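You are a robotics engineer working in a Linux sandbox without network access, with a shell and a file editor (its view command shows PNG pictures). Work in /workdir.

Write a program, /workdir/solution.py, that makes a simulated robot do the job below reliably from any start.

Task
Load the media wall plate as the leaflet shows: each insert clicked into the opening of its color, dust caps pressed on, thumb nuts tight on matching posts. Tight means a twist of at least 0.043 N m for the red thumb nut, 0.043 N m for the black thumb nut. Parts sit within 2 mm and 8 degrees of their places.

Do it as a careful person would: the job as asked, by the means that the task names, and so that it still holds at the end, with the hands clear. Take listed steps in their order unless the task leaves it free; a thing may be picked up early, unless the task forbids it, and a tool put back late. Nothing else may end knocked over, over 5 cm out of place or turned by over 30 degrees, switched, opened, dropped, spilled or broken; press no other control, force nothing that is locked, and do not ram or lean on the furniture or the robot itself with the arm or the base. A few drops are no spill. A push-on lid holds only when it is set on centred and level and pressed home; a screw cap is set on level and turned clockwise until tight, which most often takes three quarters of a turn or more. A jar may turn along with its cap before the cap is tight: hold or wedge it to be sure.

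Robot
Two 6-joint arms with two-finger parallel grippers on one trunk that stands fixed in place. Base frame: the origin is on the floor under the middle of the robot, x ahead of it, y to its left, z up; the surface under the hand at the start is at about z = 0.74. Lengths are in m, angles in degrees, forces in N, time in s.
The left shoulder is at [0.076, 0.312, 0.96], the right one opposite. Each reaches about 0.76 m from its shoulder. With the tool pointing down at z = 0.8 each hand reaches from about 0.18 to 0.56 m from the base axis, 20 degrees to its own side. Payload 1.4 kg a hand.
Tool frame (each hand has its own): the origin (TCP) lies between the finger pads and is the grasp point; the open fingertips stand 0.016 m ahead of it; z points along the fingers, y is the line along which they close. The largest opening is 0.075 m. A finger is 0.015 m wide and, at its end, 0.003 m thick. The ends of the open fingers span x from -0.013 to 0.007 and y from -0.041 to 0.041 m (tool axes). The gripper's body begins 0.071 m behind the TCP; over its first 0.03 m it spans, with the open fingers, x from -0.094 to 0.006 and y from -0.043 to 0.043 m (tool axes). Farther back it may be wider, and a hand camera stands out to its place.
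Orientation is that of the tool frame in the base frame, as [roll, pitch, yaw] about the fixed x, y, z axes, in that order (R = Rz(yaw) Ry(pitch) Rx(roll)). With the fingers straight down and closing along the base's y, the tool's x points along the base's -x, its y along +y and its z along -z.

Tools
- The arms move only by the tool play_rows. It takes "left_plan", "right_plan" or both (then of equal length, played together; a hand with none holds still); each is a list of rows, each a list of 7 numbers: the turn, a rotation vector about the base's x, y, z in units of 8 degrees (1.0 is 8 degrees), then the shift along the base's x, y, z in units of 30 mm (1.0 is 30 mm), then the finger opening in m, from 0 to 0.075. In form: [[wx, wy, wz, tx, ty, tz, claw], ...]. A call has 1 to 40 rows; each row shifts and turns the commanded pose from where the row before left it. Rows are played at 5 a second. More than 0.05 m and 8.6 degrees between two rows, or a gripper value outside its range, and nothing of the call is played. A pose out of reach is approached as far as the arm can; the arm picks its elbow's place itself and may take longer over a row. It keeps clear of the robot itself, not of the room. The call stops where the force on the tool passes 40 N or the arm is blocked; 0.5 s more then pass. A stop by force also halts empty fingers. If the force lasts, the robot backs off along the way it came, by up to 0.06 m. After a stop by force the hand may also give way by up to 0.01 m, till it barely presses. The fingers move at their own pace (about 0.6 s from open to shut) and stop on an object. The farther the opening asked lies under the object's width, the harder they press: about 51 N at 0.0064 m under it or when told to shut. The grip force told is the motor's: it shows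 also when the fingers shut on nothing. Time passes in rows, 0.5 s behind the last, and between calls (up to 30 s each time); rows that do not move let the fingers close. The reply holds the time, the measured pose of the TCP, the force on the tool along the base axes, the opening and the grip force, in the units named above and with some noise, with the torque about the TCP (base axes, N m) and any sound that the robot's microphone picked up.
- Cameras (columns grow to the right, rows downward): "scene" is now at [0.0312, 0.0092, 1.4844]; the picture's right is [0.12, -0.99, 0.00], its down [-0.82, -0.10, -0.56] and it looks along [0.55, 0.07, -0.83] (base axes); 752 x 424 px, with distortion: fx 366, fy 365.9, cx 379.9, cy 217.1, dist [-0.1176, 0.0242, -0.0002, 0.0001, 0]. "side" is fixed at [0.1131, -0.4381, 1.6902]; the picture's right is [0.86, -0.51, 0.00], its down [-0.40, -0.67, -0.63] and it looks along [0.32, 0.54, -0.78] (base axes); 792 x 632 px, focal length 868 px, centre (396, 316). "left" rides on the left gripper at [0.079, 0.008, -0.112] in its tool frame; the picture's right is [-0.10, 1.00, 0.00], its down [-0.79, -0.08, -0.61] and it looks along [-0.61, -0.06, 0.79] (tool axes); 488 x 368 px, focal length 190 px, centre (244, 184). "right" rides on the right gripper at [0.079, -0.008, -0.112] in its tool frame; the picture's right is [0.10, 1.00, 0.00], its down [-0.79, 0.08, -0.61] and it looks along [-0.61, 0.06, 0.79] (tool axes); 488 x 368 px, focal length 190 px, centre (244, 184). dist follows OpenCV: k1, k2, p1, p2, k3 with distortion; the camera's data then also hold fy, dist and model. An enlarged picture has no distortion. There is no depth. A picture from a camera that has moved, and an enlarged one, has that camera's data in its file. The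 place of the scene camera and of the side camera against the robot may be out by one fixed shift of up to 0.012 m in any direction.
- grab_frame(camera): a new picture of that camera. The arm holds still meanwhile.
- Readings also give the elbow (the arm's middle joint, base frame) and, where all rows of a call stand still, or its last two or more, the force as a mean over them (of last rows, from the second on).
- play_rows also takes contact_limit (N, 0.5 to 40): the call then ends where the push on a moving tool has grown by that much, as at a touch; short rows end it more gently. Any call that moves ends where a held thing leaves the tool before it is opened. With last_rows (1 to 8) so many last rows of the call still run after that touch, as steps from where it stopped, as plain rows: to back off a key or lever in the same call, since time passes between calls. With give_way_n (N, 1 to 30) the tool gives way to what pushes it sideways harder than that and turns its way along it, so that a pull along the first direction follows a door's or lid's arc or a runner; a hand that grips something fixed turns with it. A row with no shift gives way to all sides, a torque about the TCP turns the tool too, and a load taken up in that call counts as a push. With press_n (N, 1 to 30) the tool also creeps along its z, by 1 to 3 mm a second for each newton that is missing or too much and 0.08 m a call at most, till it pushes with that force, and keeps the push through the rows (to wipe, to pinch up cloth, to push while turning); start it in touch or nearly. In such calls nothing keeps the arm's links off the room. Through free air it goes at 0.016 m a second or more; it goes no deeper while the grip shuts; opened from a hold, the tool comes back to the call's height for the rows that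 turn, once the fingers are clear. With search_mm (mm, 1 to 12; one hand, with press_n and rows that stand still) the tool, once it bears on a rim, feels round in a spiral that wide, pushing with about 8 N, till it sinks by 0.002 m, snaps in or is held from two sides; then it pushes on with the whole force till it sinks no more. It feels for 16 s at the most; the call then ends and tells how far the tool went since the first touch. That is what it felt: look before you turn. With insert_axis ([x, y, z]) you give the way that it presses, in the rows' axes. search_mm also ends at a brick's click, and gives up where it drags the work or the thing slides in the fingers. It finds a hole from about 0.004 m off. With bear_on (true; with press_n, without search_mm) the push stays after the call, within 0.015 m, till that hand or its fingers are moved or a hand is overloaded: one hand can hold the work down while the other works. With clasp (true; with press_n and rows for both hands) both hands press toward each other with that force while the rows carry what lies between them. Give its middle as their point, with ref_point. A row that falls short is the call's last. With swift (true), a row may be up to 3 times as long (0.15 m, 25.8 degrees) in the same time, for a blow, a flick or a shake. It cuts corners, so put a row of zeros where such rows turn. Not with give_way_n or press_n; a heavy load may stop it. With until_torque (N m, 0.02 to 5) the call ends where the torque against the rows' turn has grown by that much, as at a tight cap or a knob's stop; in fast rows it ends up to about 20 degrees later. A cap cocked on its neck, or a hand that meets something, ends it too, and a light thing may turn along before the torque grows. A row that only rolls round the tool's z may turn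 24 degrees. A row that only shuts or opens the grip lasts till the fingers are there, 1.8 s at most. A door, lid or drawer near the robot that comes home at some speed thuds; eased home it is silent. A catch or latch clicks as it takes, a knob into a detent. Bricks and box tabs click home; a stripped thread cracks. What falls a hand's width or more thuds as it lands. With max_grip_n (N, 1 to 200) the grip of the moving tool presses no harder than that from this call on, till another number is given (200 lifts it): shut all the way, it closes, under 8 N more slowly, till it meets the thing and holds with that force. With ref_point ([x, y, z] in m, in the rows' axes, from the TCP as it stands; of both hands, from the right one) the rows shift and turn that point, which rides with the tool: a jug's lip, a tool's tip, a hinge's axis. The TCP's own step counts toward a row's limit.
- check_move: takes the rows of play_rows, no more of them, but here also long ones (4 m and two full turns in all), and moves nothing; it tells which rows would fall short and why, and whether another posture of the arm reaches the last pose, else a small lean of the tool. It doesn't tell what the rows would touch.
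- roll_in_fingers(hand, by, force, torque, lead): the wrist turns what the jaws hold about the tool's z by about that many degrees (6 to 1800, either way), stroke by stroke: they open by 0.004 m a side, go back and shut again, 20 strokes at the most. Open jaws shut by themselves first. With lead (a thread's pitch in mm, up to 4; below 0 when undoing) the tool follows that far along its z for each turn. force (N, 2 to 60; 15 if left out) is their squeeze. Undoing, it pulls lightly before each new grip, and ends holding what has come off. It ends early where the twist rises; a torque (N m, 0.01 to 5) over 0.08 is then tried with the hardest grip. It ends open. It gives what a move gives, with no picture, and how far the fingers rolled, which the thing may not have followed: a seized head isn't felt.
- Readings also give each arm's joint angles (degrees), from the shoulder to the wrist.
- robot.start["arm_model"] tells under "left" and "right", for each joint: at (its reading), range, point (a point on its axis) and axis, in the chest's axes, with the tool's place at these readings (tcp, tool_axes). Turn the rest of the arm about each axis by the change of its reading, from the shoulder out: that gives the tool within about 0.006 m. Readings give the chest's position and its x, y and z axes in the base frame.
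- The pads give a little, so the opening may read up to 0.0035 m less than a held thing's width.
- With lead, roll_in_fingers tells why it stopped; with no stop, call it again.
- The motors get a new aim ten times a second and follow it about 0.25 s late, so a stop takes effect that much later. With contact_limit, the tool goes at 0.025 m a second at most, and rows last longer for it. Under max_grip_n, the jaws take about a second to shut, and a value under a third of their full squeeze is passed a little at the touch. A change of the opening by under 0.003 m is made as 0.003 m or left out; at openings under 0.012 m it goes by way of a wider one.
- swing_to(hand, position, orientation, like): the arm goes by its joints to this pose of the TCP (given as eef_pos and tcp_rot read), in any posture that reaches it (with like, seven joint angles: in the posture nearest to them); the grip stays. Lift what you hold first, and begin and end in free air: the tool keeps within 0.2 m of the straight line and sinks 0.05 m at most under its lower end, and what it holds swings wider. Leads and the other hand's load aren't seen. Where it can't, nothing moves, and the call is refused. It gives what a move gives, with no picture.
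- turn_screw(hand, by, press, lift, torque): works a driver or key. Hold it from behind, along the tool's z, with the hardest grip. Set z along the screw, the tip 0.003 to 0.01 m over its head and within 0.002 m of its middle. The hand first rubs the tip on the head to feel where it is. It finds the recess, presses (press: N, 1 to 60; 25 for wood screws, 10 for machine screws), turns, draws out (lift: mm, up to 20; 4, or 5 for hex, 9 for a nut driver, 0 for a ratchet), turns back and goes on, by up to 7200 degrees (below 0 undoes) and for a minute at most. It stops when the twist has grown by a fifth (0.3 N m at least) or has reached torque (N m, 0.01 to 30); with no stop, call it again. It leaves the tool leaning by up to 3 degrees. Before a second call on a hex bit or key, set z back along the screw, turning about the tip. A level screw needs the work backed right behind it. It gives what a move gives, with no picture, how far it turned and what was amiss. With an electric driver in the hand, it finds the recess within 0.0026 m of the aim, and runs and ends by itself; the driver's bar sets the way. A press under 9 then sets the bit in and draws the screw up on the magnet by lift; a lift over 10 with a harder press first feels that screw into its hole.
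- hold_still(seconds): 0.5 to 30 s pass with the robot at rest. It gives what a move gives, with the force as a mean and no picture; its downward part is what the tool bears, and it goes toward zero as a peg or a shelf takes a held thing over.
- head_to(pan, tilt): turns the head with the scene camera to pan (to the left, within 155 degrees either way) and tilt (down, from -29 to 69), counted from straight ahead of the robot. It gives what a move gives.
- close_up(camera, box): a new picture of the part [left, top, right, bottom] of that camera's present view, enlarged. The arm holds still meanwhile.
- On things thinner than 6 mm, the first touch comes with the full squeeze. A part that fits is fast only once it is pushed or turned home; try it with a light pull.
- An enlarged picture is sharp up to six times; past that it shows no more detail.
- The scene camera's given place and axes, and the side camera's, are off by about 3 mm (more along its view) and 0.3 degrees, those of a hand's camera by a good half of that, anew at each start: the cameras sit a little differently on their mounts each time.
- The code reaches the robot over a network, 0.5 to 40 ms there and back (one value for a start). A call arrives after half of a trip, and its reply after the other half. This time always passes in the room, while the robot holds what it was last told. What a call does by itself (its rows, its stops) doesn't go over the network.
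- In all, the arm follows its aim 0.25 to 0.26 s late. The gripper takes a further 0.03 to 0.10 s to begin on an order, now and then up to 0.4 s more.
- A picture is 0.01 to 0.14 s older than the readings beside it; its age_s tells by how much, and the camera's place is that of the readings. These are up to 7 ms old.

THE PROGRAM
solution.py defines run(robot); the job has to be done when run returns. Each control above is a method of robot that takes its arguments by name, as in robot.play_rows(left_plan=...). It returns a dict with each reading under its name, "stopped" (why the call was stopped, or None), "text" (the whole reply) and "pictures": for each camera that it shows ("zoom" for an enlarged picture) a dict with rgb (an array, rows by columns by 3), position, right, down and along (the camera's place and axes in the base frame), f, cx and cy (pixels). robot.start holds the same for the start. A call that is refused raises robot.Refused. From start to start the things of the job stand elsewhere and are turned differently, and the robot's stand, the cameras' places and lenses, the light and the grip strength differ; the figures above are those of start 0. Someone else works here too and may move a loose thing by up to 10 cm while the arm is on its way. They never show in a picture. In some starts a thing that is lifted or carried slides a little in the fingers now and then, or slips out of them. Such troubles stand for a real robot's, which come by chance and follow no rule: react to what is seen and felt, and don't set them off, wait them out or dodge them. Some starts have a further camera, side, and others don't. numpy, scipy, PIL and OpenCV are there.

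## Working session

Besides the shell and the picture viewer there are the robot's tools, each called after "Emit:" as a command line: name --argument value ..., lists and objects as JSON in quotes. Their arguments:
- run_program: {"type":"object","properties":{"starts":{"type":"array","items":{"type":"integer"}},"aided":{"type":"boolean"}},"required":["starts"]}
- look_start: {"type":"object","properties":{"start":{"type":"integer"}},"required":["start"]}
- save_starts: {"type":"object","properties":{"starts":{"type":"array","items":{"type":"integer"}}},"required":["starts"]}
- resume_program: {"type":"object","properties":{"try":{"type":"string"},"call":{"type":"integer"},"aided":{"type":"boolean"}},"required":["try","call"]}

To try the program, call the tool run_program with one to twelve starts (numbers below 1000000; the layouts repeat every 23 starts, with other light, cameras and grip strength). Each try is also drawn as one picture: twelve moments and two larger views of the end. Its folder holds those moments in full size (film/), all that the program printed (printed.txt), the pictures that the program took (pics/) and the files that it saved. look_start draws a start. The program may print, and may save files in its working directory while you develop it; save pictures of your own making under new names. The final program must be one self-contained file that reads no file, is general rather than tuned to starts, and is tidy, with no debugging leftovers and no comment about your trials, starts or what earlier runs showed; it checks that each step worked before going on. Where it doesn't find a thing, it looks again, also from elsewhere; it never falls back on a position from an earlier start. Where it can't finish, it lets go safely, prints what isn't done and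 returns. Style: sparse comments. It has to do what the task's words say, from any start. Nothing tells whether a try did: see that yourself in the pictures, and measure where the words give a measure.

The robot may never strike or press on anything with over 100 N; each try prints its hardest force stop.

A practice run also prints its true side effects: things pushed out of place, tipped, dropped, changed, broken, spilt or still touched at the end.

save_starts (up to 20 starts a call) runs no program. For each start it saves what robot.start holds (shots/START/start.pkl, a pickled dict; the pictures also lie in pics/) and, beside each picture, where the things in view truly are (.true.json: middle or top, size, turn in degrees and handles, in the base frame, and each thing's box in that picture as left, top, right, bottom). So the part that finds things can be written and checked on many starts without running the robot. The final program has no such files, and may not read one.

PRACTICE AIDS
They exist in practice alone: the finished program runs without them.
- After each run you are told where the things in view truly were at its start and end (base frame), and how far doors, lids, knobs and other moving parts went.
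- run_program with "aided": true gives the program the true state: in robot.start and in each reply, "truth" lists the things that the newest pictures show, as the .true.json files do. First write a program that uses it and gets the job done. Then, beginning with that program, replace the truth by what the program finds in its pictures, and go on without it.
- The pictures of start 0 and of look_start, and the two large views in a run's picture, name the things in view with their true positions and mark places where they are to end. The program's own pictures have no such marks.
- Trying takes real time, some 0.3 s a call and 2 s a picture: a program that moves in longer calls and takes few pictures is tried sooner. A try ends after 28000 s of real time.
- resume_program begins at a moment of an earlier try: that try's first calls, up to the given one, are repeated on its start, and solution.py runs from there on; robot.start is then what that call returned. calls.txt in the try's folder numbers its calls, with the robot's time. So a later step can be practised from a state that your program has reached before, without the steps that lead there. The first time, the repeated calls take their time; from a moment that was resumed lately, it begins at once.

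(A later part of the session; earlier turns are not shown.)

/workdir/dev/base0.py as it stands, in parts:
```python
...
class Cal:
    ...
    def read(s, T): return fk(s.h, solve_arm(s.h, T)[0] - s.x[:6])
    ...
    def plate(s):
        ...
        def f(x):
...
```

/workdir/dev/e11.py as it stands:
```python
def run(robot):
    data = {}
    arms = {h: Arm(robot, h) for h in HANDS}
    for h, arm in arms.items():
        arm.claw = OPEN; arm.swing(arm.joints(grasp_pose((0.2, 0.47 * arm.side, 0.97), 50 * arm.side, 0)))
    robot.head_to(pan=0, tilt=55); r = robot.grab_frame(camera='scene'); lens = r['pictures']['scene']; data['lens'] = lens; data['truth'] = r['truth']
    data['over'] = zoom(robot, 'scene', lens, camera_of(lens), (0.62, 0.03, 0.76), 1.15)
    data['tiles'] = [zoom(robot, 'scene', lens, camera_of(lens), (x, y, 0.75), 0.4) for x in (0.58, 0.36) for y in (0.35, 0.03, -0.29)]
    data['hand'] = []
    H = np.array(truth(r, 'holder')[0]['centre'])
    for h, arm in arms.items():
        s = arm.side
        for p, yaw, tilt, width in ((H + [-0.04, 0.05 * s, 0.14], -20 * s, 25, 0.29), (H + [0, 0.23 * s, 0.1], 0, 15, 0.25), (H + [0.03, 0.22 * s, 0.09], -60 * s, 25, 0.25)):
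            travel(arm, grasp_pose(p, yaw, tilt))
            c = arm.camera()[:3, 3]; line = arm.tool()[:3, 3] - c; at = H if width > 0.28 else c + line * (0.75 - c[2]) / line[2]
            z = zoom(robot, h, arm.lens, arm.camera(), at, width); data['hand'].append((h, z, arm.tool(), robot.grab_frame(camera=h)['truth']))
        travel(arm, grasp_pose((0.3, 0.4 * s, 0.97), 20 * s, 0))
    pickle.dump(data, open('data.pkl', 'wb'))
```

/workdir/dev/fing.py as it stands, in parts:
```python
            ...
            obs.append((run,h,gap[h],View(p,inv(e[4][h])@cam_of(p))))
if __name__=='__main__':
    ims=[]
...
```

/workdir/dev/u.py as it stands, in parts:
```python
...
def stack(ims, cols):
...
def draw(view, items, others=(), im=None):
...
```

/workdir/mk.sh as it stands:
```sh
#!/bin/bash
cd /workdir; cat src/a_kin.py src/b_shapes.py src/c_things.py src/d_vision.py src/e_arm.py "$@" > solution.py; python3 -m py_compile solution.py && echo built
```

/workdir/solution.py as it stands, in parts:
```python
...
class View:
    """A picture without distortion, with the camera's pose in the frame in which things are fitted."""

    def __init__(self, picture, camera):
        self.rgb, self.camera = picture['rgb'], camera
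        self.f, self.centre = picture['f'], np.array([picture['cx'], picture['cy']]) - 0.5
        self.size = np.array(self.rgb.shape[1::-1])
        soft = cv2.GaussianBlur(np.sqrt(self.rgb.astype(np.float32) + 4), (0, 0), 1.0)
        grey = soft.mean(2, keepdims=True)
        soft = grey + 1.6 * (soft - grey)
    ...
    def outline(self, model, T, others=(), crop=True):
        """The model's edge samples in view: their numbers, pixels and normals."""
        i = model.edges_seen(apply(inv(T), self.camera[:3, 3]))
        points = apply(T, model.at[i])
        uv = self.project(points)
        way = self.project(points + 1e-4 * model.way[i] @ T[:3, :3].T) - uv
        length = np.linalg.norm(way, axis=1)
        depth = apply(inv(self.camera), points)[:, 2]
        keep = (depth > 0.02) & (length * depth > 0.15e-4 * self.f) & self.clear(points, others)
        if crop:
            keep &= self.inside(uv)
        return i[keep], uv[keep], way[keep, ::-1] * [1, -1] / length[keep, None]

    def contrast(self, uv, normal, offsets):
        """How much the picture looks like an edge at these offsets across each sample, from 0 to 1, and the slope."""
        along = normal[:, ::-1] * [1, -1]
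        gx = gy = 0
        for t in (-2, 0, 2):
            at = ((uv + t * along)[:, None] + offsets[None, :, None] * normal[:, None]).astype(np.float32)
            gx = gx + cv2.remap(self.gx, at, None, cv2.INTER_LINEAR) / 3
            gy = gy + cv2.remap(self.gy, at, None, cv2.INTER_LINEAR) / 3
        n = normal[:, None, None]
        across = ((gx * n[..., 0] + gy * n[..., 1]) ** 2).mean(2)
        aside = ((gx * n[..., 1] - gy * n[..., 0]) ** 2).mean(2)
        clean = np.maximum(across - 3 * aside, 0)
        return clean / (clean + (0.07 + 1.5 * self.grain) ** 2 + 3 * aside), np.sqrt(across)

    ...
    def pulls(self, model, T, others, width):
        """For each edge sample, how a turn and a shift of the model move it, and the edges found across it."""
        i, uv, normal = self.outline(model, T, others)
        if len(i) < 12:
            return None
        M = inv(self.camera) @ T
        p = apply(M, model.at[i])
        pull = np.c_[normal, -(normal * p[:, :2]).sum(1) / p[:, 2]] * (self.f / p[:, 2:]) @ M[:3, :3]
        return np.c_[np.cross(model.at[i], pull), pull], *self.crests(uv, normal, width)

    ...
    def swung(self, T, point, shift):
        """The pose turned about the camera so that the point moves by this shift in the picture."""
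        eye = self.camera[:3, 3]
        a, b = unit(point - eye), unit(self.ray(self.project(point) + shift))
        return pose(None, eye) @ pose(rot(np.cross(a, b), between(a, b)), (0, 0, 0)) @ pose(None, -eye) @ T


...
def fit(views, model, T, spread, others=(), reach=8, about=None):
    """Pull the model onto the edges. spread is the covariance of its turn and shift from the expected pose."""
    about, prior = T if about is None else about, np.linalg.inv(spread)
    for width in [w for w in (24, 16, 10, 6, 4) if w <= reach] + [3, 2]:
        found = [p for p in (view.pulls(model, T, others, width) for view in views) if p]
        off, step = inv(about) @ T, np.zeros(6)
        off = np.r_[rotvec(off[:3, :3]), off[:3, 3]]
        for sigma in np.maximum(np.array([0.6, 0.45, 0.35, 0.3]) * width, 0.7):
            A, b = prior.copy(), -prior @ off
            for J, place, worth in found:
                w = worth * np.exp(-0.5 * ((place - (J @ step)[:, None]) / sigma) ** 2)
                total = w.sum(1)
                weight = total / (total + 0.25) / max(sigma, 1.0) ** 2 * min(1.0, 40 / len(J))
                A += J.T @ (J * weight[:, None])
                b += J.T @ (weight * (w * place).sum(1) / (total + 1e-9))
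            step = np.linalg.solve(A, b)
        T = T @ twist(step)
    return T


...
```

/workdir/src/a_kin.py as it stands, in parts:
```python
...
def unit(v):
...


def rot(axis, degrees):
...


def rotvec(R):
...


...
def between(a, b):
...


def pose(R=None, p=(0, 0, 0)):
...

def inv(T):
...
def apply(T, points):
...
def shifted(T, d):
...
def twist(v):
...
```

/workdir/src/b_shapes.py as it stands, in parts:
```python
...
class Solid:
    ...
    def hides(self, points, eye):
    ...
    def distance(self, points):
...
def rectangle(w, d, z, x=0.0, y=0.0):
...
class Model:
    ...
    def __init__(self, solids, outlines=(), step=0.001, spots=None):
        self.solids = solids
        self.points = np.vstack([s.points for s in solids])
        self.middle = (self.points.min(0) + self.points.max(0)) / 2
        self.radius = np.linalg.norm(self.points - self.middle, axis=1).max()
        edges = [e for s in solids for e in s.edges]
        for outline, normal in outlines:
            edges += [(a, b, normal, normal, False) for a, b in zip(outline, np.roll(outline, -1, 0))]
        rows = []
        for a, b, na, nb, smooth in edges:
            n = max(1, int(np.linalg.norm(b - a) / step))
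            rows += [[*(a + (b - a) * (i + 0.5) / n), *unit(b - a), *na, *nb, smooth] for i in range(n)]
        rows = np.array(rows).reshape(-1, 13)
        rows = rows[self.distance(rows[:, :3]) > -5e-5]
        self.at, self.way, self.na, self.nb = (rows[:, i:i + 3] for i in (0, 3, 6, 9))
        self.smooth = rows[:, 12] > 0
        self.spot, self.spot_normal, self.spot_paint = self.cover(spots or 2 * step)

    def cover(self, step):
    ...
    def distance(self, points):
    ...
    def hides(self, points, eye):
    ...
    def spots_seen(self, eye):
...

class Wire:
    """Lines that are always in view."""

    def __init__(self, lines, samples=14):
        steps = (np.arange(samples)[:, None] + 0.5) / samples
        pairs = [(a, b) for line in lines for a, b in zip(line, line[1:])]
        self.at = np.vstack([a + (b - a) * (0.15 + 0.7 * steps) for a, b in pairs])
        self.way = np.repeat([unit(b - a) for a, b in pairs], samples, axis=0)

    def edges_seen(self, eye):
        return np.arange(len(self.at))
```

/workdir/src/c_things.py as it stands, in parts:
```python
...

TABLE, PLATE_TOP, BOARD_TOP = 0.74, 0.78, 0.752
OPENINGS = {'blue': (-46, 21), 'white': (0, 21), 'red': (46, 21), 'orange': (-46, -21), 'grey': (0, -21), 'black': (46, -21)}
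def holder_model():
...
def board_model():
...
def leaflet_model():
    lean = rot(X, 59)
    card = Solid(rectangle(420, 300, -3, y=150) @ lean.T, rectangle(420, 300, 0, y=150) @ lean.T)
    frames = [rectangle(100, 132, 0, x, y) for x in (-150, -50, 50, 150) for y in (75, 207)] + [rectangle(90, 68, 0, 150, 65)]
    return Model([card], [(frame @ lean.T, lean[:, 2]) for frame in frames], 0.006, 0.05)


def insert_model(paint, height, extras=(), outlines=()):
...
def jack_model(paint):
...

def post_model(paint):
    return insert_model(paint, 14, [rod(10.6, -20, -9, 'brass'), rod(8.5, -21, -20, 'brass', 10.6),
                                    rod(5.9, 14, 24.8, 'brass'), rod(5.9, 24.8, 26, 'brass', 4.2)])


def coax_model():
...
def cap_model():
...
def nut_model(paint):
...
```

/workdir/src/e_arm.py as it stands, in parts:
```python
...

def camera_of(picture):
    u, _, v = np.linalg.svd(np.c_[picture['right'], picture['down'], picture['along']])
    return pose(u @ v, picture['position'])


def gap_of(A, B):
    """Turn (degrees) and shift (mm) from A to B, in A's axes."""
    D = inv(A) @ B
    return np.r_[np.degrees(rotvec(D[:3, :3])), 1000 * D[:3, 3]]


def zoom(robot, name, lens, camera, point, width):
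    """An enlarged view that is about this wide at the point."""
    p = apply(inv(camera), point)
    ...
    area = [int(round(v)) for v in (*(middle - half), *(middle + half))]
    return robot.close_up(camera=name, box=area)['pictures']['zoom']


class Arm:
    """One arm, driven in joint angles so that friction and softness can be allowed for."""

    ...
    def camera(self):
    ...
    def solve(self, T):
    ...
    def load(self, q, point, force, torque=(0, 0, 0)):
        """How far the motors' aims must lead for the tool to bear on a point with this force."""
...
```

View /tmp/a.png

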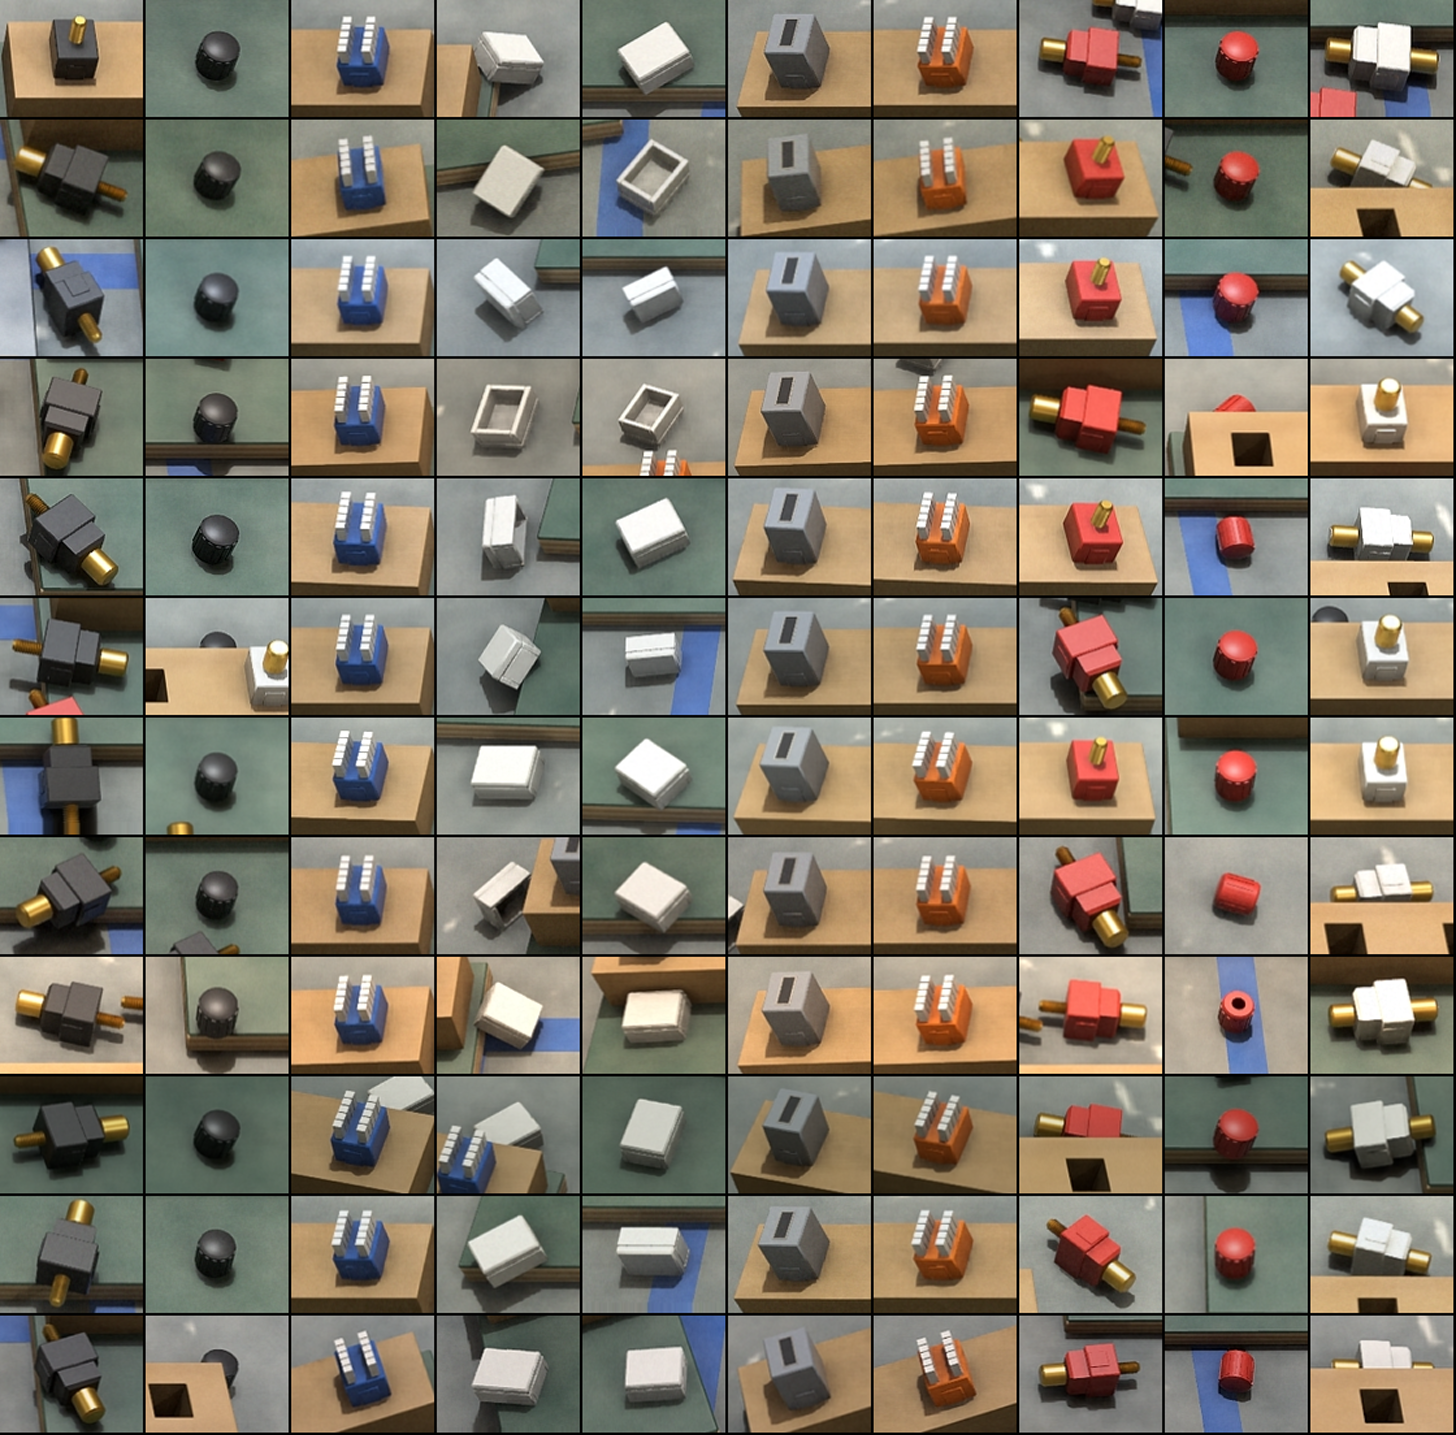

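```bash
cd /workdir && cp -r src src_ctx2 && python3 - <<'E'
s=open('src/c_things.py').read()
s=s.replace('''    frames = [rectangle(100, 132, 0, x, y) for x in (-150, -50, 50, 150) for y in (75, 207)] + [rectangle(90, 68, 0, 150, 65)]
''','''    frames = [rectangle(400, 132, 0, 0, 207), rectangle(90, 68, 0, 150, 65)]
''')
s=s.replace('''def post_model(''','''def coupler_model():
    return insert_model('grey', 24, outlines=[(rectangle(5.4, 14.8, 24), Z)])


def post_model(''',1)
open('src/c_things.py','w').write(s)
s=open('src/b_shapes.py').read()
s=s.replace('''        self.solids = solids
''','''        self.solids, self.outlines, self.step = solids, [outline for outline, _ in outlines], step
''')
s=s.replace('''        self.spot, self.spot_normal, self.spot_paint = self.cover(spots or 2 * step)
''','''        self.spacing = spots or 2 * step
        self.spot, self.spot_normal, self.spot_paint = self.cover(self.spacing)
''')
s=s.replace('''class Wire:''','''class Group:
    """Several placed models, fitted as one."""

    def __init__(self, members, origin):
        self.members = [(model, inv(origin) @ T) for model, T in members]
        self.at = np.vstack([apply(T, model.at) for model, T in self.members])
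        self.way = np.vstack([model.way @ T[:3, :3].T for model, T in self.members])

    def edges_seen(self, eye):
        seen, first = [], 0
        for model, T in self.members:
            i = first + model.edges_seen(apply(inv(T), eye))
            seen.append(i[in_sight(self.at[i], eye, [m for m in self.members if m[1] is not T])])
            first += len(model.at)
        return np.concatenate(seen)


def in_sight(points, eye, others):
    free = np.ones(len(points), bool)
    if len(points):
        middle = points.mean(0)
        reach, line = np.linalg.norm(points - middle, axis=1).max(), unit(eye - middle)
        for model, T in others:
            d = apply(T, model.middle) - middle
            if np.linalg.norm(d - max(d @ line, 0) * line) < reach + model.radius:
                free &= ~model.hides(apply(inv(T), points + 4e-4 * line), apply(inv(T), eye))
    return free


def clearance(points, others, most=0.03):
    """Distance of each point from the nearest of the placed models."""
    flat = points.reshape(-1, 3)
    gap = np.full(len(flat), most)
    for model, T in others:
        local = apply(inv(T), flat)
        near = ((local > model.low - most) & (local < model.high + most)).all(1)
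        if near.any():
            gap[near] = np.minimum(gap[near], model.distance(local[near]))
    return gap.reshape(points.shape[:-1])


class Wire:''')
s=s.replace('''        self.middle = (self.points.min(0) + self.points.max(0)) / 2
''','''        self.low, self.high = self.points.min(0), self.points.max(0)
        self.middle = (self.low + self.high) / 2
''')
open('src/b_shapes.py','w').write(s)
E
cat > src/d_vision.py <<'E'


# ---------------------------------------------------------------- vision

# Hue and its spread (degrees), range of saturation, range of brightness from above and from the side.
PAINTS = {
    'red': (0, 9, (0.42, 1), (0.4, 2), (0.15, 2)),
    'orange': (19, 7, (0.55, 1), (0.45, 2), (0.25, 2)),
    'blue': (220, 12, (0.55, 1), (0.3, 2), (0.15, 0.8)),
    'brass': (40, 12, (0.45, 1), (0.15, 2), (0.08, 2)),
    'white': (0, 360, (0, 0.16), (0.78, 2), (0.36, 2)),
    'grey': (215, 40, (0.03, 0.3), (0.45, 0.8), (0.2, 0.6)),
    'black': (0, 360, (0, 0.22), (0.13, 0.44), (0, 0.24)),
}


def within(value, low, high, soft):
    return np.exp(-(np.maximum(np.maximum(low - value, value - high), 0) / soft) ** 2)


def likeness(rgb, paint, lit=True):
    """How well white-balanced colours pass for this paint, from 0 to 1."""
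    hue, spread, saturation, above, side = PAINTS[paint]
    h, s, v = cv2.split(cv2.cvtColor(rgb.astype(np.float32), cv2.COLOR_RGB2HSV))
    doubt = 0.02 / (v + 0.02)
    return (within(np.abs((h - hue + 180) % 360 - 180), 0, spread / 2, spread / 2 + 40 * doubt / (s + 0.05))
            * within(s, *saturation, 0.05 + doubt) * within(v, *(above if lit else side), 0.03 + 0.07 * v))


def camera_of(picture):
    u, _, v = np.linalg.svd(np.c_[picture['right'], picture['down'], picture['along']])
    return pose(u @ v, picture['position'])


class View:
    """A picture without distortion, with the camera's pose in the frame in which things are fitted."""

    def __init__(self, picture, camera, white=(255, 255, 255)):
        self.rgb, self.camera, self.white = picture['rgb'], camera, np.float32(white)
        self.f, self.centre = picture['f'], np.array([picture['cx'], picture['cy']]) - 0.5
        self.size = np.array(self.rgb.shape[1::-1])
        soft = cv2.GaussianBlur(np.sqrt(self.rgb.astype(np.float32) + 4), (0, 0), 1.0)
        grey = soft.mean(2, keepdims=True)
        soft = grey + 1.6 * (soft - grey)
        self.gx, self.gy = (cv2.Sobel(soft, cv2.CV_32F, i, 1 - i, ksize=3) / 8 for i in (1, 0))
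        self.grain = float(np.median(np.sqrt((self.gx ** 2 + self.gy ** 2).mean(2))))
        self.maps = {}

    @property
    def eye(self):
        return self.camera[:3, 3]

    def project(self, points):
        p = apply(inv(self.camera), points)
        return self.centre + self.f * p[..., :2] / np.maximum(p[..., 2:], 1e-3)

    def ray(self, uv):
        d = (np.asarray(uv, float) - self.centre) / self.f
        return np.concatenate([d, np.ones_like(d[..., :1])], -1) @ self.camera[:3, :3].T

    def on_level(self, uv, z):
        d = self.ray(uv)
        return self.eye + d * (z - self.eye[2]) / np.minimum(d[..., 2:], -1e-3)

    def scale(self, point):
        """Pixels to the metre at this point."""
        return self.f / max(apply(inv(self.camera), point)[2], 0.02)

    def inside(self, uv, border=3):
        return ((uv > border) & (uv < self.size - 1 - border)).all(-1)

    def grid(self, shrink):
        return np.stack(np.meshgrid(*(np.arange(0, n, shrink) for n in self.size)), -1)

    def crop(self, point, width, scale):
        """The part of the picture about a point, with so many pixels to the metre at most."""
        half, uv = width / 2 * self.scale(point), np.clip(self.project(point), 8, self.size - 8)
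        low, high = np.maximum(uv - half, 0).astype(int), np.minimum(uv + half, self.size).astype(int)
        k = min(1.0, scale / self.scale(point))
        rgb = cv2.resize(self.rgb[low[1]:high[1], low[0]:high[0]], None, fx=k, fy=k, interpolation=cv2.INTER_AREA)
        cx, cy = (self.centre + 0.5 - low) * k
        return View({'rgb': rgb, 'f': self.f * k, 'cx': cx, 'cy': cy}, self.camera, self.white)

    def colour(self, points):
        u, v = np.clip(np.round(self.project(points)), 0, self.size - 1).astype(int).T
        return np.median(self.rgb[v, u], axis=0)

    def painted(self, paint, lit=True):
        if (paint, lit) not in self.maps:
            self.maps[paint, lit] = likeness(cv2.GaussianBlur(self.rgb / self.white, (0, 0), 1.0), paint, lit)
        return self.maps[paint, lit]

    def covered(self, outlines, grow=1):
        """Mask of the pixels within these outlines."""
        mask = np.zeros(self.rgb.shape[:2], np.uint8)
        for points in outlines:
            if apply(inv(self.camera), points)[:, 2].min() > 0.02:
                cv2.fillConvexPoly(mask, cv2.convexHull(np.round(self.project(points)).astype(np.int32)), 1)
        return cv2.dilate(mask, np.ones((2 * grow + 1,) * 2, np.uint8)) > 0

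    def outline(self, model, T, others=(), crop=True):
        """The model's edge samples in view: their numbers, pixels and normals."""
        i = model.edges_seen(apply(inv(T), self.eye))
        points = apply(T, model.at[i])
        uv = self.project(points)
        way = self.project(points + 1e-4 * model.way[i] @ T[:3, :3].T) - uv
        length = np.linalg.norm(way, axis=1)
        depth = apply(inv(self.camera), points)[:, 2]
        keep = (depth > 0.02) & (length * depth > 0.15e-4 * self.f) & in_sight(points, self.eye, others)
        if crop:
            keep &= self.inside(uv)
        return i[keep], uv[keep], way[keep, ::-1] * [1, -1] / length[keep, None]

    def surface(self, model, T, others=()):
        """The model's face samples in view: their pixels, paints, whether they face up, and their areas (mm²)."""
        i, facing = model.spots_seen(apply(inv(T), self.eye))
        points = apply(T, model.spot[i])
        keep = in_sight(points, self.eye, others)
        i, area = i[keep], facing[keep] * (1000 * model.spacing) ** 2
        return self.project(points[keep]), model.spot_paint[i], model.spot_normal[i] @ T[2, :3] > 0.75, area

    def contrast(self, uv, normal, offsets):
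        """How much the picture looks like an edge at these offsets across each sample, from 0 to 1, and the slope."""
        along = normal[:, ::-1] * [1, -1]
        gx = gy = 0
        for t in (-2, 0, 2):
            at = ((uv + t * along)[:, None] + offsets[None, :, None] * normal[:, None]).astype(np.float32)
            gx = gx + cv2.remap(self.gx, at, None, cv2.INTER_LINEAR) / 3
            gy = gy + cv2.remap(self.gy, at, None, cv2.INTER_LINEAR) / 3
        n = normal[:, None, None]
        across = ((gx * n[..., 0] + gy * n[..., 1]) ** 2).mean(2)
        aside = ((gx * n[..., 1] - gy * n[..., 0]) ** 2).mean(2)
        clean = np.maximum(across - 3 * aside, 0)
        return clean / (clean + (0.07 + 1.5 * self.grain) ** 2 + 3 * aside), np.sqrt(across)

    def crests(self, uv, normal, reach):
        offsets = np.arange(-reach - 1, reach + 2.0)
        worth, slope = self.contrast(uv, normal, offsets)
        a, b, c = slope[:, :-2], slope[:, 1:-1], slope[:, 2:]
        near = cv2.dilate(slope, np.ones((1, 7), np.uint8))[:, 1:-1]
        worth = np.where((b >= a) & (b > c), worth[:, 1:-1] * np.minimum(1, 2.5 * b / (near + 1e-6)) ** 2, 0)
        return offsets[1:-1] + 0.5 * (a - c) / np.minimum(a - 2 * b + c, -1e-6) * (worth > 0), worth

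    def matches(self, model, T, others=(), slack=1.0):
        """For each edge sample in view, how well the picture bears it out."""
        i, uv, normal = self.outline(model, T, others)
        if len(i) < 8:
            return np.zeros(0)
        place, worth = self.crests(uv, normal, int(2 * slack + 1))
        return (worth * np.exp(-0.5 * (place / slack) ** 2)).max(1)

    def agreement(self, model, T, others=(), slack=1.0):
        found = self.matches(model, T, others, slack)
        return float(found.sum() / max(len(found), 25))

    def evidence(self, model, T, others, taken):
        """The weight of the edges and colours that speak for this pose, less those against it."""
        uv, paint, lit, area = self.surface(model, T, others)
        total, inside = 0.0, self.inside(uv, 0)
        u, v = np.round(uv[inside]).astype(int).T
        for key in set(zip(paint, lit)):
            mine = ((paint == key[0]) & (lit == key[1]))[inside]
            total += area[inside][mine] @ self.vote(key, taken)[v[mine], u[mine]]
        return total + (self.matches(model, T, others, max(1.0, self.scale(T[:3, 3]) / 3500)) - 0.25).sum()

    def vote(self, key, taken):
        like = self.painted(*key)
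        return np.where(taken, np.minimum(like - 0.7, 0), like - 0.6) * (0.4 if key[1] else 0.25)

    def pulls(self, model, T, others, width):
        """For each edge sample, how a turn and a shift of the model move it, and the edges found across it."""
        i, uv, normal = self.outline(model, T, others)
        if len(i) < 12:
            return None
        M = inv(self.camera) @ T
        p = apply(M, model.at[i])
        pull = np.c_[normal, -(normal * p[:, :2]).sum(1) / p[:, 2]] * (self.f / p[:, 2:]) @ M[:3, :3]
        return np.c_[np.cross(model.at[i], pull), pull], *self.crests(uv, normal, width)

    def coarse(self, shrink):
        """Maps of the edges that run in each of eight directions."""
        if shrink not in self.maps:
            layers = []
            for a in np.arange(8) * np.pi / 8:
                across = ((self.gx * np.cos(a) + self.gy * np.sin(a)) ** 2).mean(2)
                aside = ((self.gx * np.sin(a) - self.gy * np.cos(a)) ** 2).mean(2)
                clean = np.maximum(across - 4 * aside, 0).astype(np.float32)
                edge = np.sqrt(clean / (clean + np.float32(0.15 + 2 * self.grain) ** 2))
                edge = cv2.dilate(cv2.blur(edge, (3, 3)), np.ones((shrink | 1,) * 2, np.uint8))
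                layers.append(cv2.GaussianBlur(edge, (0, 0), 0.6 * shrink)[::shrink, ::shrink])
            self.maps[shrink] = np.array(layers) - 0.6 * np.mean(layers, axis=0)
        return self.maps[shrink]

    def edge_terms(self, model, T, others=(), most=140):
        """A template of the model's edges: layer, pixel and weight of each term."""
        _, uv, normal = self.outline(model, T, others, crop=False)
        seen = np.flatnonzero(self.inside(uv, -20))
        pick = seen[np.linspace(0, len(seen) - 1, min(most, len(seen))).astype(int)]
        bins = np.round(np.arctan2(normal[pick, 1], normal[pick, 0]) * 8 / np.pi).astype(int) % 8
        return bins, uv[pick], np.full(len(pick), len(seen) / max(len(pick), 1))

    def swung(self, T, point, shift):
        """The pose turned about the camera so that the point moves by this shift in the picture."""
        a, b = unit(point - self.eye), unit(self.ray(self.project(point) + shift))
        return pose(rot(np.cross(a, b), between(a, b)), self.eye) @ pose(None, -self.eye) @ T


class Slider:
    """Finds the shift at which a template gathers the most from a stack of maps."""

    def __init__(self, layers, shrink, reach):
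        self.shrink, self.r = shrink, int(np.ceil(reach / shrink))
        padded = np.pad(np.float32(layers), ((0, 0), *[(2 * self.r + 1,) * 2] * 2))
        self.windows = np.lib.stride_tricks.sliding_window_view(padded, (2 * self.r + 1,) * 2, (1, 2))

    def best(self, layer, uv, weight):
        u, v = np.clip(np.round(uv / self.shrink).astype(int) + self.r + 1, 0, np.array(self.windows.shape[2:0:-1]) - 1).T
        total = np.tensordot(np.float32(weight), self.windows[layer, v, u], 1)
        row, column = np.unravel_index(total.argmax(), total.shape)
        return float(total.max()), (np.array([column, row]) - self.r) * self.shrink


def spread_of(turn, shift):
    return np.diag(np.r_[np.radians(np.ones(3) * turn), np.ones(3) * shift / 1000] ** 2)


def fit(views, model, T, spread, others=(), reach=8, about=None):
    """Pull the model onto the edges. spread is the covariance of its turn and shift from the expected pose."""
    about = T if about is None else about
    axes = np.kron(np.eye(2), about[:3, :3])
    prior = axes.T @ np.linalg.inv(spread) @ axes
    for width in [w for w in (24, 16, 10, 6, 4) if w <= reach] + [3, 2]:
        found = [p for p in (view.pulls(model, T, others, width) for view in views) if p]
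        off, step = inv(about) @ T, np.zeros(6)
        off = np.r_[rotvec(off[:3, :3]), off[:3, 3]]
        for sigma in np.maximum(np.array([0.6, 0.45, 0.35, 0.3]) * width, 0.7):
            A, b = prior.copy(), -prior @ off
            for J, place, worth in found:
                w = worth * np.exp(-0.5 * ((place - (J @ step)[:, None]) / sigma) ** 2)
                total = w.sum(1)
                weight = total / (total + 0.25) / max(sigma, 1.0) ** 2 * min(1.0, 40 / len(J))
                A += J.T @ (J * weight[:, None])
                b += J.T @ (weight * (w * place).sum(1) / (total + 1e-9))
            step = np.linalg.solve(A, b)
        T = T @ twist(step)
    return T


def locate(view, model, T, reach, spread, others=(), turns=(0,), scales=(1,)):
    """Find a thing whose picture is out by up to reach pixels. Gives how well it agrees, and its pose."""
    middle, slider, found = T[:3, 3], Slider(view.coarse(4), 4, reach), []
    for turn, scale in itertools.product(turns, scales):
        H = pose(rot(middle - view.eye, turn) @ T[:3, :3], view.eye + (middle - view.eye) * scale)
        terms = view.edge_terms(model, H, others)
        total, shift = slider.best(*terms)
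        found.append((total / max(terms[2].sum(), 1), view.swung(H, H[:3, 3], shift)))
    fits = []
    for _, H in sorted(found, key=lambda f: -f[0])[:3]:
        for width in (16, 4):
            H = fit([view], model, H, spread, others, width)
        fits.append((view.agreement(model, H, others), H))
    return max(fits, key=lambda f: f[0])


def zoom(robot, name, lens, camera, point, width):
    """An enlarged picture that is about this wide at the point."""
    p = apply(inv(camera), point)
    size = np.array(lens['rgb'].shape[1::-1], float)
    x = p[:2] / max(p[2], 0.02)
    if lens.get('dist') is not None:
        x = x * (1 + lens['dist'][0] * (x @ x) + lens['dist'][1] * (x @ x) ** 2)
    half = size / 2 * np.clip(width * lens['f'] / max(p[2], 0.02) / size[0], 1 / 6, 1)
    middle = np.clip(np.array([lens['cx'], lens['cy']]) + lens['f'] * x, half, size - half)
    area = [int(round(v)) for v in (*(middle - half), *(middle + half))]
    return robot.close_up(camera=name, box=area)['pictures']['zoom']
E
python3 - <<'E'
s=open('/workdir/src/e_arm.py').read()
a=s.index('def camera_of'); b=s.index('def gap_of'); s=s[:a]+s[b:]
a=s.index('def zoom'); b=s.index('class Arm'); s=s[:a]+s[b:]
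open('/workdir/src/e_arm.py','w').write(s)
E
cat > src/f_world.py <<'E'


# ---------------------------------------------------------------- what lies where

LEVELS = (TABLE, TABLE + 0.006, BOARD_TOP, RACK_TOP, PLATE_TOP)
UPRIGHT, UPSIDE_DOWN, ON_X, ON_Y = np.eye(3), rot(X, 180), rot(Y, -90), rot(X, 90)


class Part:
    """A loose part. home gives the thing that it goes on and its seat there."""

    def __init__(self, kind, paint, model, home):
        self.kind, self.paint, self.model, self.home = kind, paint, model, home
        self.name = kind if kind == 'dust cap' else f'{paint} {kind}'
        self.is_nut, self.is_cap = kind == 'thumb nut', kind == 'dust cap'
        self.is_insert = not (self.is_nut or self.is_cap)
        self.has_rods = any(s.paint == 'brass' for s in model.solids)
        self.rests = [ON_X] + [ON_Y] * (not self.is_nut) + [UPRIGHT, UPSIDE_DOWN] * (not self.has_rods)
        self.pose, self.seated, self.last_seen, self.not_at = None, False, None, []

    def middle(self, T=None):
        return apply(self.pose if T is None else T, self.model.middle)

    def resting(self, R, x, y, level):
        """The pose in which the part's middle is over x, y and its lowest point on the level."""
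        x, y = np.array([x, y]) - (R @ self.model.middle)[:2]
        return pose(R, (x, y, level - (self.model.points @ R[2]).min()))

    def turns(self, rest, step=15):
        span = 360 if abs(rest[2, 2]) < 0.5 else step if self.is_nut else 180
        return [rot(Z, yaw) @ rest for yaw in range(0, span, step)]


class World:
    def __init__(self):
        self.holder_model, self.board_model, self.leaflet_model = holder_model(), board_model(), leaflet_model()
        self.holder, self.boards, self.leaflet, self.parts = None, [], None, []

    def fixtures(self):
        placed = [(self.holder_model, self.holder), (self.leaflet_model, self.leaflet), *((self.board_model, T) for T in self.boards)]
        return [(model, T) for model, T in placed if T is not None]

    def loose(self, but=None):
        return [(p.model, p.pose) for p in self.parts if p is not but and p.pose is not None]

    def others(self, but=None):
        return self.fixtures() + self.loose(but)

    def seat(self, part):
        base, place = part.home
        return (self.holder if base is None else self.seat(base)) @ place

    def scan(self, view, model, z, xs, count):
        """The best places in the overview for a large thing whose long side faces the robot."""
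        slider, found, fits = Slider(view.coarse(2), 2, 0.085 * view.scale((0.5, 0, z))), [], []
        for x, y, yaw in itertools.product(xs, np.arange(-0.42, 0.5, 0.15), range(-130, -49, 5)):
            T = pose(rot(Z, yaw), (x, y, z))
            layer, uv, weight = view.edge_terms(model, T)
            total, shift = slider.best(layer, uv, weight)
            found.append((total / len(model.at), pose(T[:3, :3], view.on_level(view.project(T[:3, 3]) + shift, z))))
        for _, T in sorted(found, key=lambda f: -f[0]):
            if len(fits) < count + 2 and all(np.linalg.norm(T[:3, 3] - H[:3, 3]) > 0.02 for _, H in fits):
                for width in (6, 4):
                    T = fit([view], model, T, spread_of((0.1, 0.1, 4), np.array([8, 8, 0.5])), (), width)
                fits.append((view.agreement(model, T), T))
        chosen = []
        for score, T in sorted(fits, key=lambda f: -f[0]):
            if score > 0.33 and all(np.linalg.norm(T[:3, 3] - H[:3, 3]) > 0.1 for H in chosen):
                chosen.append(T)
        return chosen[:count]

    def white(self, view, holder):
        """What a white top face looks like in this view, judged by the plate."""
        points = [(x, y, 0) for x in (-0.068, -0.023, 0.023, 0.068) for y in (-0.02, 0, 0.02)]
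        return np.float32(view.colour(apply(holder, points)) / [0.84, 0.81, 0.72])

    def is_top(self, points):
        """Which of these points lie on a free top face."""
        below, above = (clearance(points + [0, 0, dz], self.fixtures()) for dz in (-0.002, 0.002))
        return ((below < 0.001) | (points[..., 2] < TABLE + 0.001)) & (above > 0)

    def taken(self, view, part):
        """The pixels that other things account for."""
        marks = [apply(T, o) for model, T in self.fixtures() for o in model.outlines]
        solids = self.loose(part) + [(self.leaflet_model, self.leaflet)] * (self.leaflet is not None)
        return view.covered(marks + [apply(T, s.points) for model, T in solids for s in model.solids])

    def sockets(self, part):
        """The places made for the part: the racks' pockets and its own seat."""
        pockets = [T @ pose(None, (x, 0.033, 0.024)) for T in self.boards for x in (-0.05, 0, 0.05)] if part.is_insert else []
        ready = part.home[0] is None or part.home[0].seated
        return pockets + [shifted(self.seat(part), [0, 0, dz]) for dz in (0, 0.005) if ready]

    def blobs(self, view, part, count):
        """Likely pixels of the part by colour, as points above the table, each with a rank."""
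        mm = view.scale(view.on_level(view.size / 2, TABLE)) / 1000
        like = view.painted(part.paint) * ~self.taken(view, part)
        edges = cv2.GaussianBlur(np.minimum(np.sqrt((view.gx ** 2 + view.gy ** 2).mean(2)), 0.6), (0, 0), 5 * mm)
        rank = (cv2.GaussianBlur(like, (0, 0), 3.5 * mm) - cv2.GaussianBlur(like, (0, 0), 14 * mm) + 0.1 * like) * edges
        rank = cv2.GaussianBlur(np.float32(rank), (0, 0), 1.5 * mm)
        v, u = np.nonzero((rank == cv2.dilate(rank, np.ones((int(22 * mm) | 1,) * 2, np.uint8))) & (rank > 0.003))
        points = view.on_level(np.c_[u, v], TABLE + 0.018)
        homes = np.array([T[:3, 3] for T in self.boards + [self.holder]] + [part.last_seen] * (part.last_seen is not None))
        away = np.linalg.norm(points[:, None] - homes, axis=2).min(1)
        rank = rank[v, u] * within(away, 0, 0.14, 0.15) * view.inside(np.c_[u, v], 6 * mm)
        return [(rank[i], points[i]) for i in np.argsort(-rank)[:count]]

    def guesses(self, view, part, point):
        """Ways in which the part may rest about this point's line of sight: kind of rest, turn, place and level."""
        ring = np.array([[np.cos(a), np.sin(a), 0] for a in np.arange(16) * np.pi / 8])
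        for level in LEVELS:
            x, y, _ = view.on_level(view.project(point), level + 0.01)
            if self.is_top(np.array([x, y, level]) + np.vstack([0.004 * ring, 0.014 * ring])).any():
                leans = [np.eye(3)]
                ledge = self.is_top(np.array([x, y, BOARD_TOP]) + 0.02 * ring)
                if level == TABLE and 0 < ledge.sum() < 12:
                    leans.append(rot(np.cross(ring[ledge].sum(0), Z), 20 if part.is_insert else 35))
                for (i, lean), (j, rest) in itertools.product(enumerate(leans), enumerate(part.rests)):
                    for R in part.turns(rest):
                        yield (i, j, level), lean @ R, (x, y), level

    def can_rest(self, part, T, level, leaning, slack):
        gap = clearance(apply(T, part.model.at[::3]), self.others(part)).min()
        under = np.array([*part.middle(T)[:2], level]) + slack * np.array([X, Y, -X, -Y])
        return gap > -slack and (gap < slack if leaning else self.is_top(under).any())

    def recognise(self, view, part, point, blind=(), reach=0.014, slack=0.003):
        """The poses that best explain the picture about this point, each with its evidence, the best first."""
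        model, others = part.model, self.others(part) + list(blind)
        small, fine = view.crop(point, 0.11, 1700), view.crop(point, 0.11, 4500)
        top = small.on_level(small.grid(2), TABLE + 0.021)
        seen = in_sight(top.reshape(-1, 3), view.eye, [o for o in self.fixtures() + list(blind)]).reshape(top.shape[:2])
        keys, taken = [(paint, lit) for paint in sorted(set(model.spot_paint)) for lit in (False, True)], self.taken(small, part)
        votes = np.array([cv2.blur(np.float32(small.vote(key, taken)), (2, 2))[::2, ::2] for key in keys])
        layers = np.concatenate([(small.coarse(2) - 0.15) * ~taken[::2, ::2], votes])
        sliders, kinds = [Slider(layers * mask, 2, reach * small.scale(point)) for mask in (seen, 1)], {}
        for kind, R, place, level in self.guesses(view, part, point):
            T = part.resting(R, *place, level)
            uv, paint, lit, area = small.surface(model, T)
            faces = 8 + 2 * np.searchsorted([k[0] for k in keys[::2]], paint) + lit, uv, area
            total, shift = sliders[level > BOARD_TOP].best(*map(np.concatenate, zip(small.edge_terms(model, T, most=90), faces)))
            middle = small.on_level(small.project(part.middle(T)) + shift, part.middle(T)[2])
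            kinds.setdefault(kind, []).append((total, shifted(T, middle - part.middle(T)), kind))
        starts = []
        for found in kinds.values():
            found.sort(key=lambda f: -f[0])
            starts += itertools.islice((f for f in found[:8] if self.can_rest(part, f[1], f[2][2], f[2][0], slack + 0.002)), 2)
        starts = [(T, *kind[::2]) for _, T, kind in sorted(starts, key=lambda f: -f[0])[:8]]
        starts += [(T, False, None) for T in self.sockets(part) if np.linalg.norm(fine.project(part.middle(T)) - fine.project(point)) < 0.02 * fine.scale(point)]
        results, taken = [], self.taken(fine, part)
        for T, leaning, level in starts:
            spread = spread_of((8, 8, 10) if leaning else (1.5, 1.5, 10), np.array([4, 4, 300 * slack])) if level else spread_of(3, 400 * slack)
            T = fit([fine], model, fit([small], model, T, spread, others, 4), spread, others, 4, T)
            if level is None or self.can_rest(part, T, level, leaning, slack):
                results.append((fine.evidence(model, T, others, taken) - 8 * leaning - 15 * (level not in (None, TABLE, BOARD_TOP)), T))
        return sorted(results, key=lambda r: -r[0])

    def search(self, views, part, blind=()):
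        """The evidence and pose of the best candidate for the part in these views."""
        spots = sorted(((*b, view) for view in views for b in self.blobs(view, part, 5)), key=lambda b: -b[0])
        points = [part.middle(T) for T in self.sockets(part)]
        spots, found, tried = [s[1] for s in spots], [], []
        for point in spots:
            if len(tried) < 5 and all(np.linalg.norm(point - p) > 0.012 for p in tried + part.not_at):
                tried.append(point)
                view = max(views, key=lambda v: min(*v.project(point), *(v.size - v.project(point))))
                found += self.recognise(view, part, point, blind)[:1]
        return sorted(found, key=lambda f: -f[0])
E
sed -i 's/^TABLE, PLATE_TOP, BOARD_TOP = 0.74, 0.78, 0.752/TABLE, BOARD_TOP, RACK_TOP, PLATE_TOP = 0.74, 0.752, 0.776, 0.78/' src/c_things.py
cat > dev/t_survey.py <<'E'
exec(open('/workdir/dev/u.py').read())
def make_parts():
    def opening(c): return None, pose(None, (*np.array(OPENINGS[c]) / 1000, 0))
    ins = {c: Part(k, c, m, opening(c)) for c, k, m in (('blue', 'data jack', jack_model('blue')), ('orange', 'data jack', jack_model('orange')), ('white', 'coax coupler', coax_model()), ('grey', 'video coupler', coupler_model()), ('red', 'speaker post', post_model('red')), ('black', 'speaker post', post_model('black')))}
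    return list(ins.values()) + [Part('dust cap', 'white', cap_model(), (ins[c], pose(None, (0, 0, 0.014)))) for c in ('blue', 'orange')] + [Part('thumb nut', c, nut_model(c), (ins[c], pose(None, (0, 0, 0.014)))) for c in ('red', 'black')]
def setup(d):
    w = World(); over = d.get('over')
    tiles = [View(p, camera_of(p)) for p in d['tiles' if over else 'views']]
    if over: v = View(over, camera_of(over))
    else:
        p = d['lens']; K = np.array([[p['f'], 0, p['cx']], [0, p['fy'], p['cy']], [0, 0, 1.]]); K2 = np.array([[560, 0, 376], [0, 560, 260], [0, 0, 1.]])
        im = cv2.remap(p['rgb'], *cv2.initUndistortRectifyMap(K - [[0,0,.5],[0,0,.5],[0,0,0]], np.array(p['dist']), None, K2 - [[0,0,.5],[0,0,.5],[0,0,0]], (752, 424), cv2.CV_32FC1), cv2.INTER_CUBIC)
        v = View({'rgb': im, 'f': 560, 'cx': 376, 'cy': 260}, camera_of(p))
    P = w.scan(v, w.holder_model, PLATE_TOP, (0.45, 0.6), 1)[0]
    near = [t for t in tiles if t.inside(t.project(apply(P, w.holder_model.at))).any()]
    for k in (10, 4): P = fit(near, w.holder_model, P, spread_of((0.3, 0.3, 3), 15), (), k)
    dz = PLATE_TOP - P[2, 3]
    for t in tiles + [v]: t.camera = shifted(t.camera, [0, 0, dz])
    w.holder = pose(rot(Z, np.degrees(np.arctan2(P[1, 0], P[0, 0]))), P[:3, 3] + [0, 0, dz])
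    w.boards = [fit(tiles, w.board_model, T, spread_of((0.1, 0.1, 2), np.array([4, 4, 0.5])), (), 6) for T in w.scan(v, w.board_model, BOARD_TOP, (0.45, 0.6), 2)]
    w.leaflet = (w.scan(v, w.leaflet_model, TABLE, (0.72,), 1) + [None])[0]
    white = w.white(v, w.holder)
    for t in tiles: t.white = white
    w.parts = make_parts()
    return w, tiles
if __name__ == '__main__':
  crops = []; saved = {}
  for f in sorted(glob.glob(f'runs/{sys.argv[1]}/data.pkl')):
    d = pickle.load(open(f, 'rb')); t0 = time.time(); w, tiles = setup(d)
    shift = w.holder[:3, 3] - [*[t for t in d['truth'] if 'holder' in t['name']][0]['centre'][:2], .78]
    line = []
    for part in w.parts:
        found = w.search(tiles, part); ev, T = found[0] if found else (0, None); part.pose = T
        ts = [t for t in d['truth'] if t['name'] == part.name]
        if T is None: line.append('none'); crops.append(np.zeros((90, 110, 3), np.uint8)); continue
        c = part.middle() - shift; t = min(ts, key=lambda t: np.linalg.norm(c - t['centre'])) if ts else {'centre': c * 0, 'tilt': 0}
        e = np.linalg.norm(c - t['centre']) * 1000; dt = between(T[:3, 2], Z) - t['tilt']
        line.append('%s%.0f/%.0f[%.0f,%.0f]' % ('**' if e > 3 or abs(dt) > 10 else '', ev, found[1][0] if len(found) > 1 else 0, e, dt))
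        v = max(tiles, key=lambda v: min(*v.project(part.middle()), *(v.size - v.project(part.middle()))))
        crops.append(cv2.getRectSubPix(draw(v, [(part.model, T, (0, 255, 0))], w.others(part)), (110, 90), tuple(map(float, v.project(part.middle())))))
    print(f[14:16], '%.0fs' % (time.time() - t0), w.leaflet is not None and w.leaflet[:2, 3].round(2), *line, flush=True)
    pickle.dump((w.holder, w.boards, w.leaflet, [p.pose for p in w.parts], shift), open(f.replace('data.pkl', 'found.pkl'), 'wb'))
  cv2.imwrite(sys.argv[2], cv2.resize(stack(crops, 10), None, fx=1.3, fy=1.3, interpolation=cv2.INTER_CUBIC))
E
export OMP_NUM_THREADS=1 OPENBLAS_NUM_THREADS=1; timeout 500 python3 dev/t_survey.py '017_start*' /tmp/a.png
```

```text
1/ 25s [0.69 0.06] 99/26[2,1] 111/-42[1,1] 120/119[1,-1] 45/11[2,1] 157/-44[2,-0] **-11/-41[157,90] 143/72[2,2] 72/65[2,-8] 107/0[1,1] **-0/-3[412,52]
14 26s [0.69 0.  ] **91/16[5,1] **84/3[5,1] **65/22[4,-0] **68/23[223,90] **53/-5[5,1] **-45/0[255,4] **161/130[6,2] **130/90[5,-1] **103/-3[4,0] **8/-12[175,59]
15 27s [ 0.7  -0.02] 79/18[2,1] 100/100[2,1] **19/-6[334,-0] 33/15[2,1] 69/9[1,1] **10/-36[109,-0] 129/81[1,1] 81/71[1,0] 75/15[1,0] **4/2[258,90]
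16 26s [0.7  0.06] **94/25[12,1] 106/-50[1,1] 78/10[2,0] **77/38[452,90] 149/-119[2,0] **-10/-23[106,0] 113/81[1,-0] **81/64[247,-179] 40/0[2,-1] **11/2[129,90]
17 28s [ 0.68 -0.04] **98/19[11,1] 106/106[2,1] 119/15[2,0] **76/-32[195,90] 81/81[1,1] **-22/0[249,-0] 154/108[2,1] 108/67[2,-1] 87/1[1,1] **-3/-5[330,90]
18 27s [0.7 0.1] 96/18[1,1] 108/-30[1,1] **5/-10[295,90] 44/15[1,1] 215/-65[0,0] **5/-35[114,-0] 124/115[0,1] 115/40[1,-2] 115/0[0,1] **7/4[153,127]
19 29s [0.71 0.16] **15/-3[52,18] 115/115[3,1] **3/2[498,90] **50/-4[367,90] 68/-5[1,1] **-30/-66[268,-21] 126/52[1,1] **52/29[111,1] 114/0[0,0] **5/4[314,90]
2/ 27s [0.69 0.02] **80/26[6,1] **97/-15[7,0] **97/8[4,1] **39/4[358,90] **152/-18[3,1] **-36/-78[149,0] **103/88[9,0] **88/45[303,1] **51/0[7,-89] **-0/-1[327,91]
23 26s [0.69 0.16] **1/1[440,180] **99/-28[3,0] **71/71[6,-0] **-1/-18[51,91] **128/128[5,0] **-16/-40[167,0] 131/114[2,-3] **114/66[5,1] **100/-6[8,-0] **35/14[159,0]
28 28s [0.7  0.06] **17/13[63,179] 112/109[1,1] 124/11[1,-1] **74/41[178,90] 82/0[0,-0] none 121/101[0,0] **101/82[140,0] 103/-1[0,1] **10/-10[365,90]
32 21s [0.7  0.24] **113/-12[35,0] **142/26[35,0] **59/13[15,-0] **56/19[181,179] **104/-45[18,-0] **-39/0[310,0] **97/62[5,2] **62/51[238,-89] **97/-42[12,179] **-4/-5[233,91]
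35 28s [0.7  0.14] **109/6[4,1] **103/-15[4,1] **76/8[6,0] **56/30[4,1] **151/6[4,-0] **-74/0[264,0] 140/140[2,0] **140/76[3,1] **82/6[4,1] **-0/-3[392,55]
```

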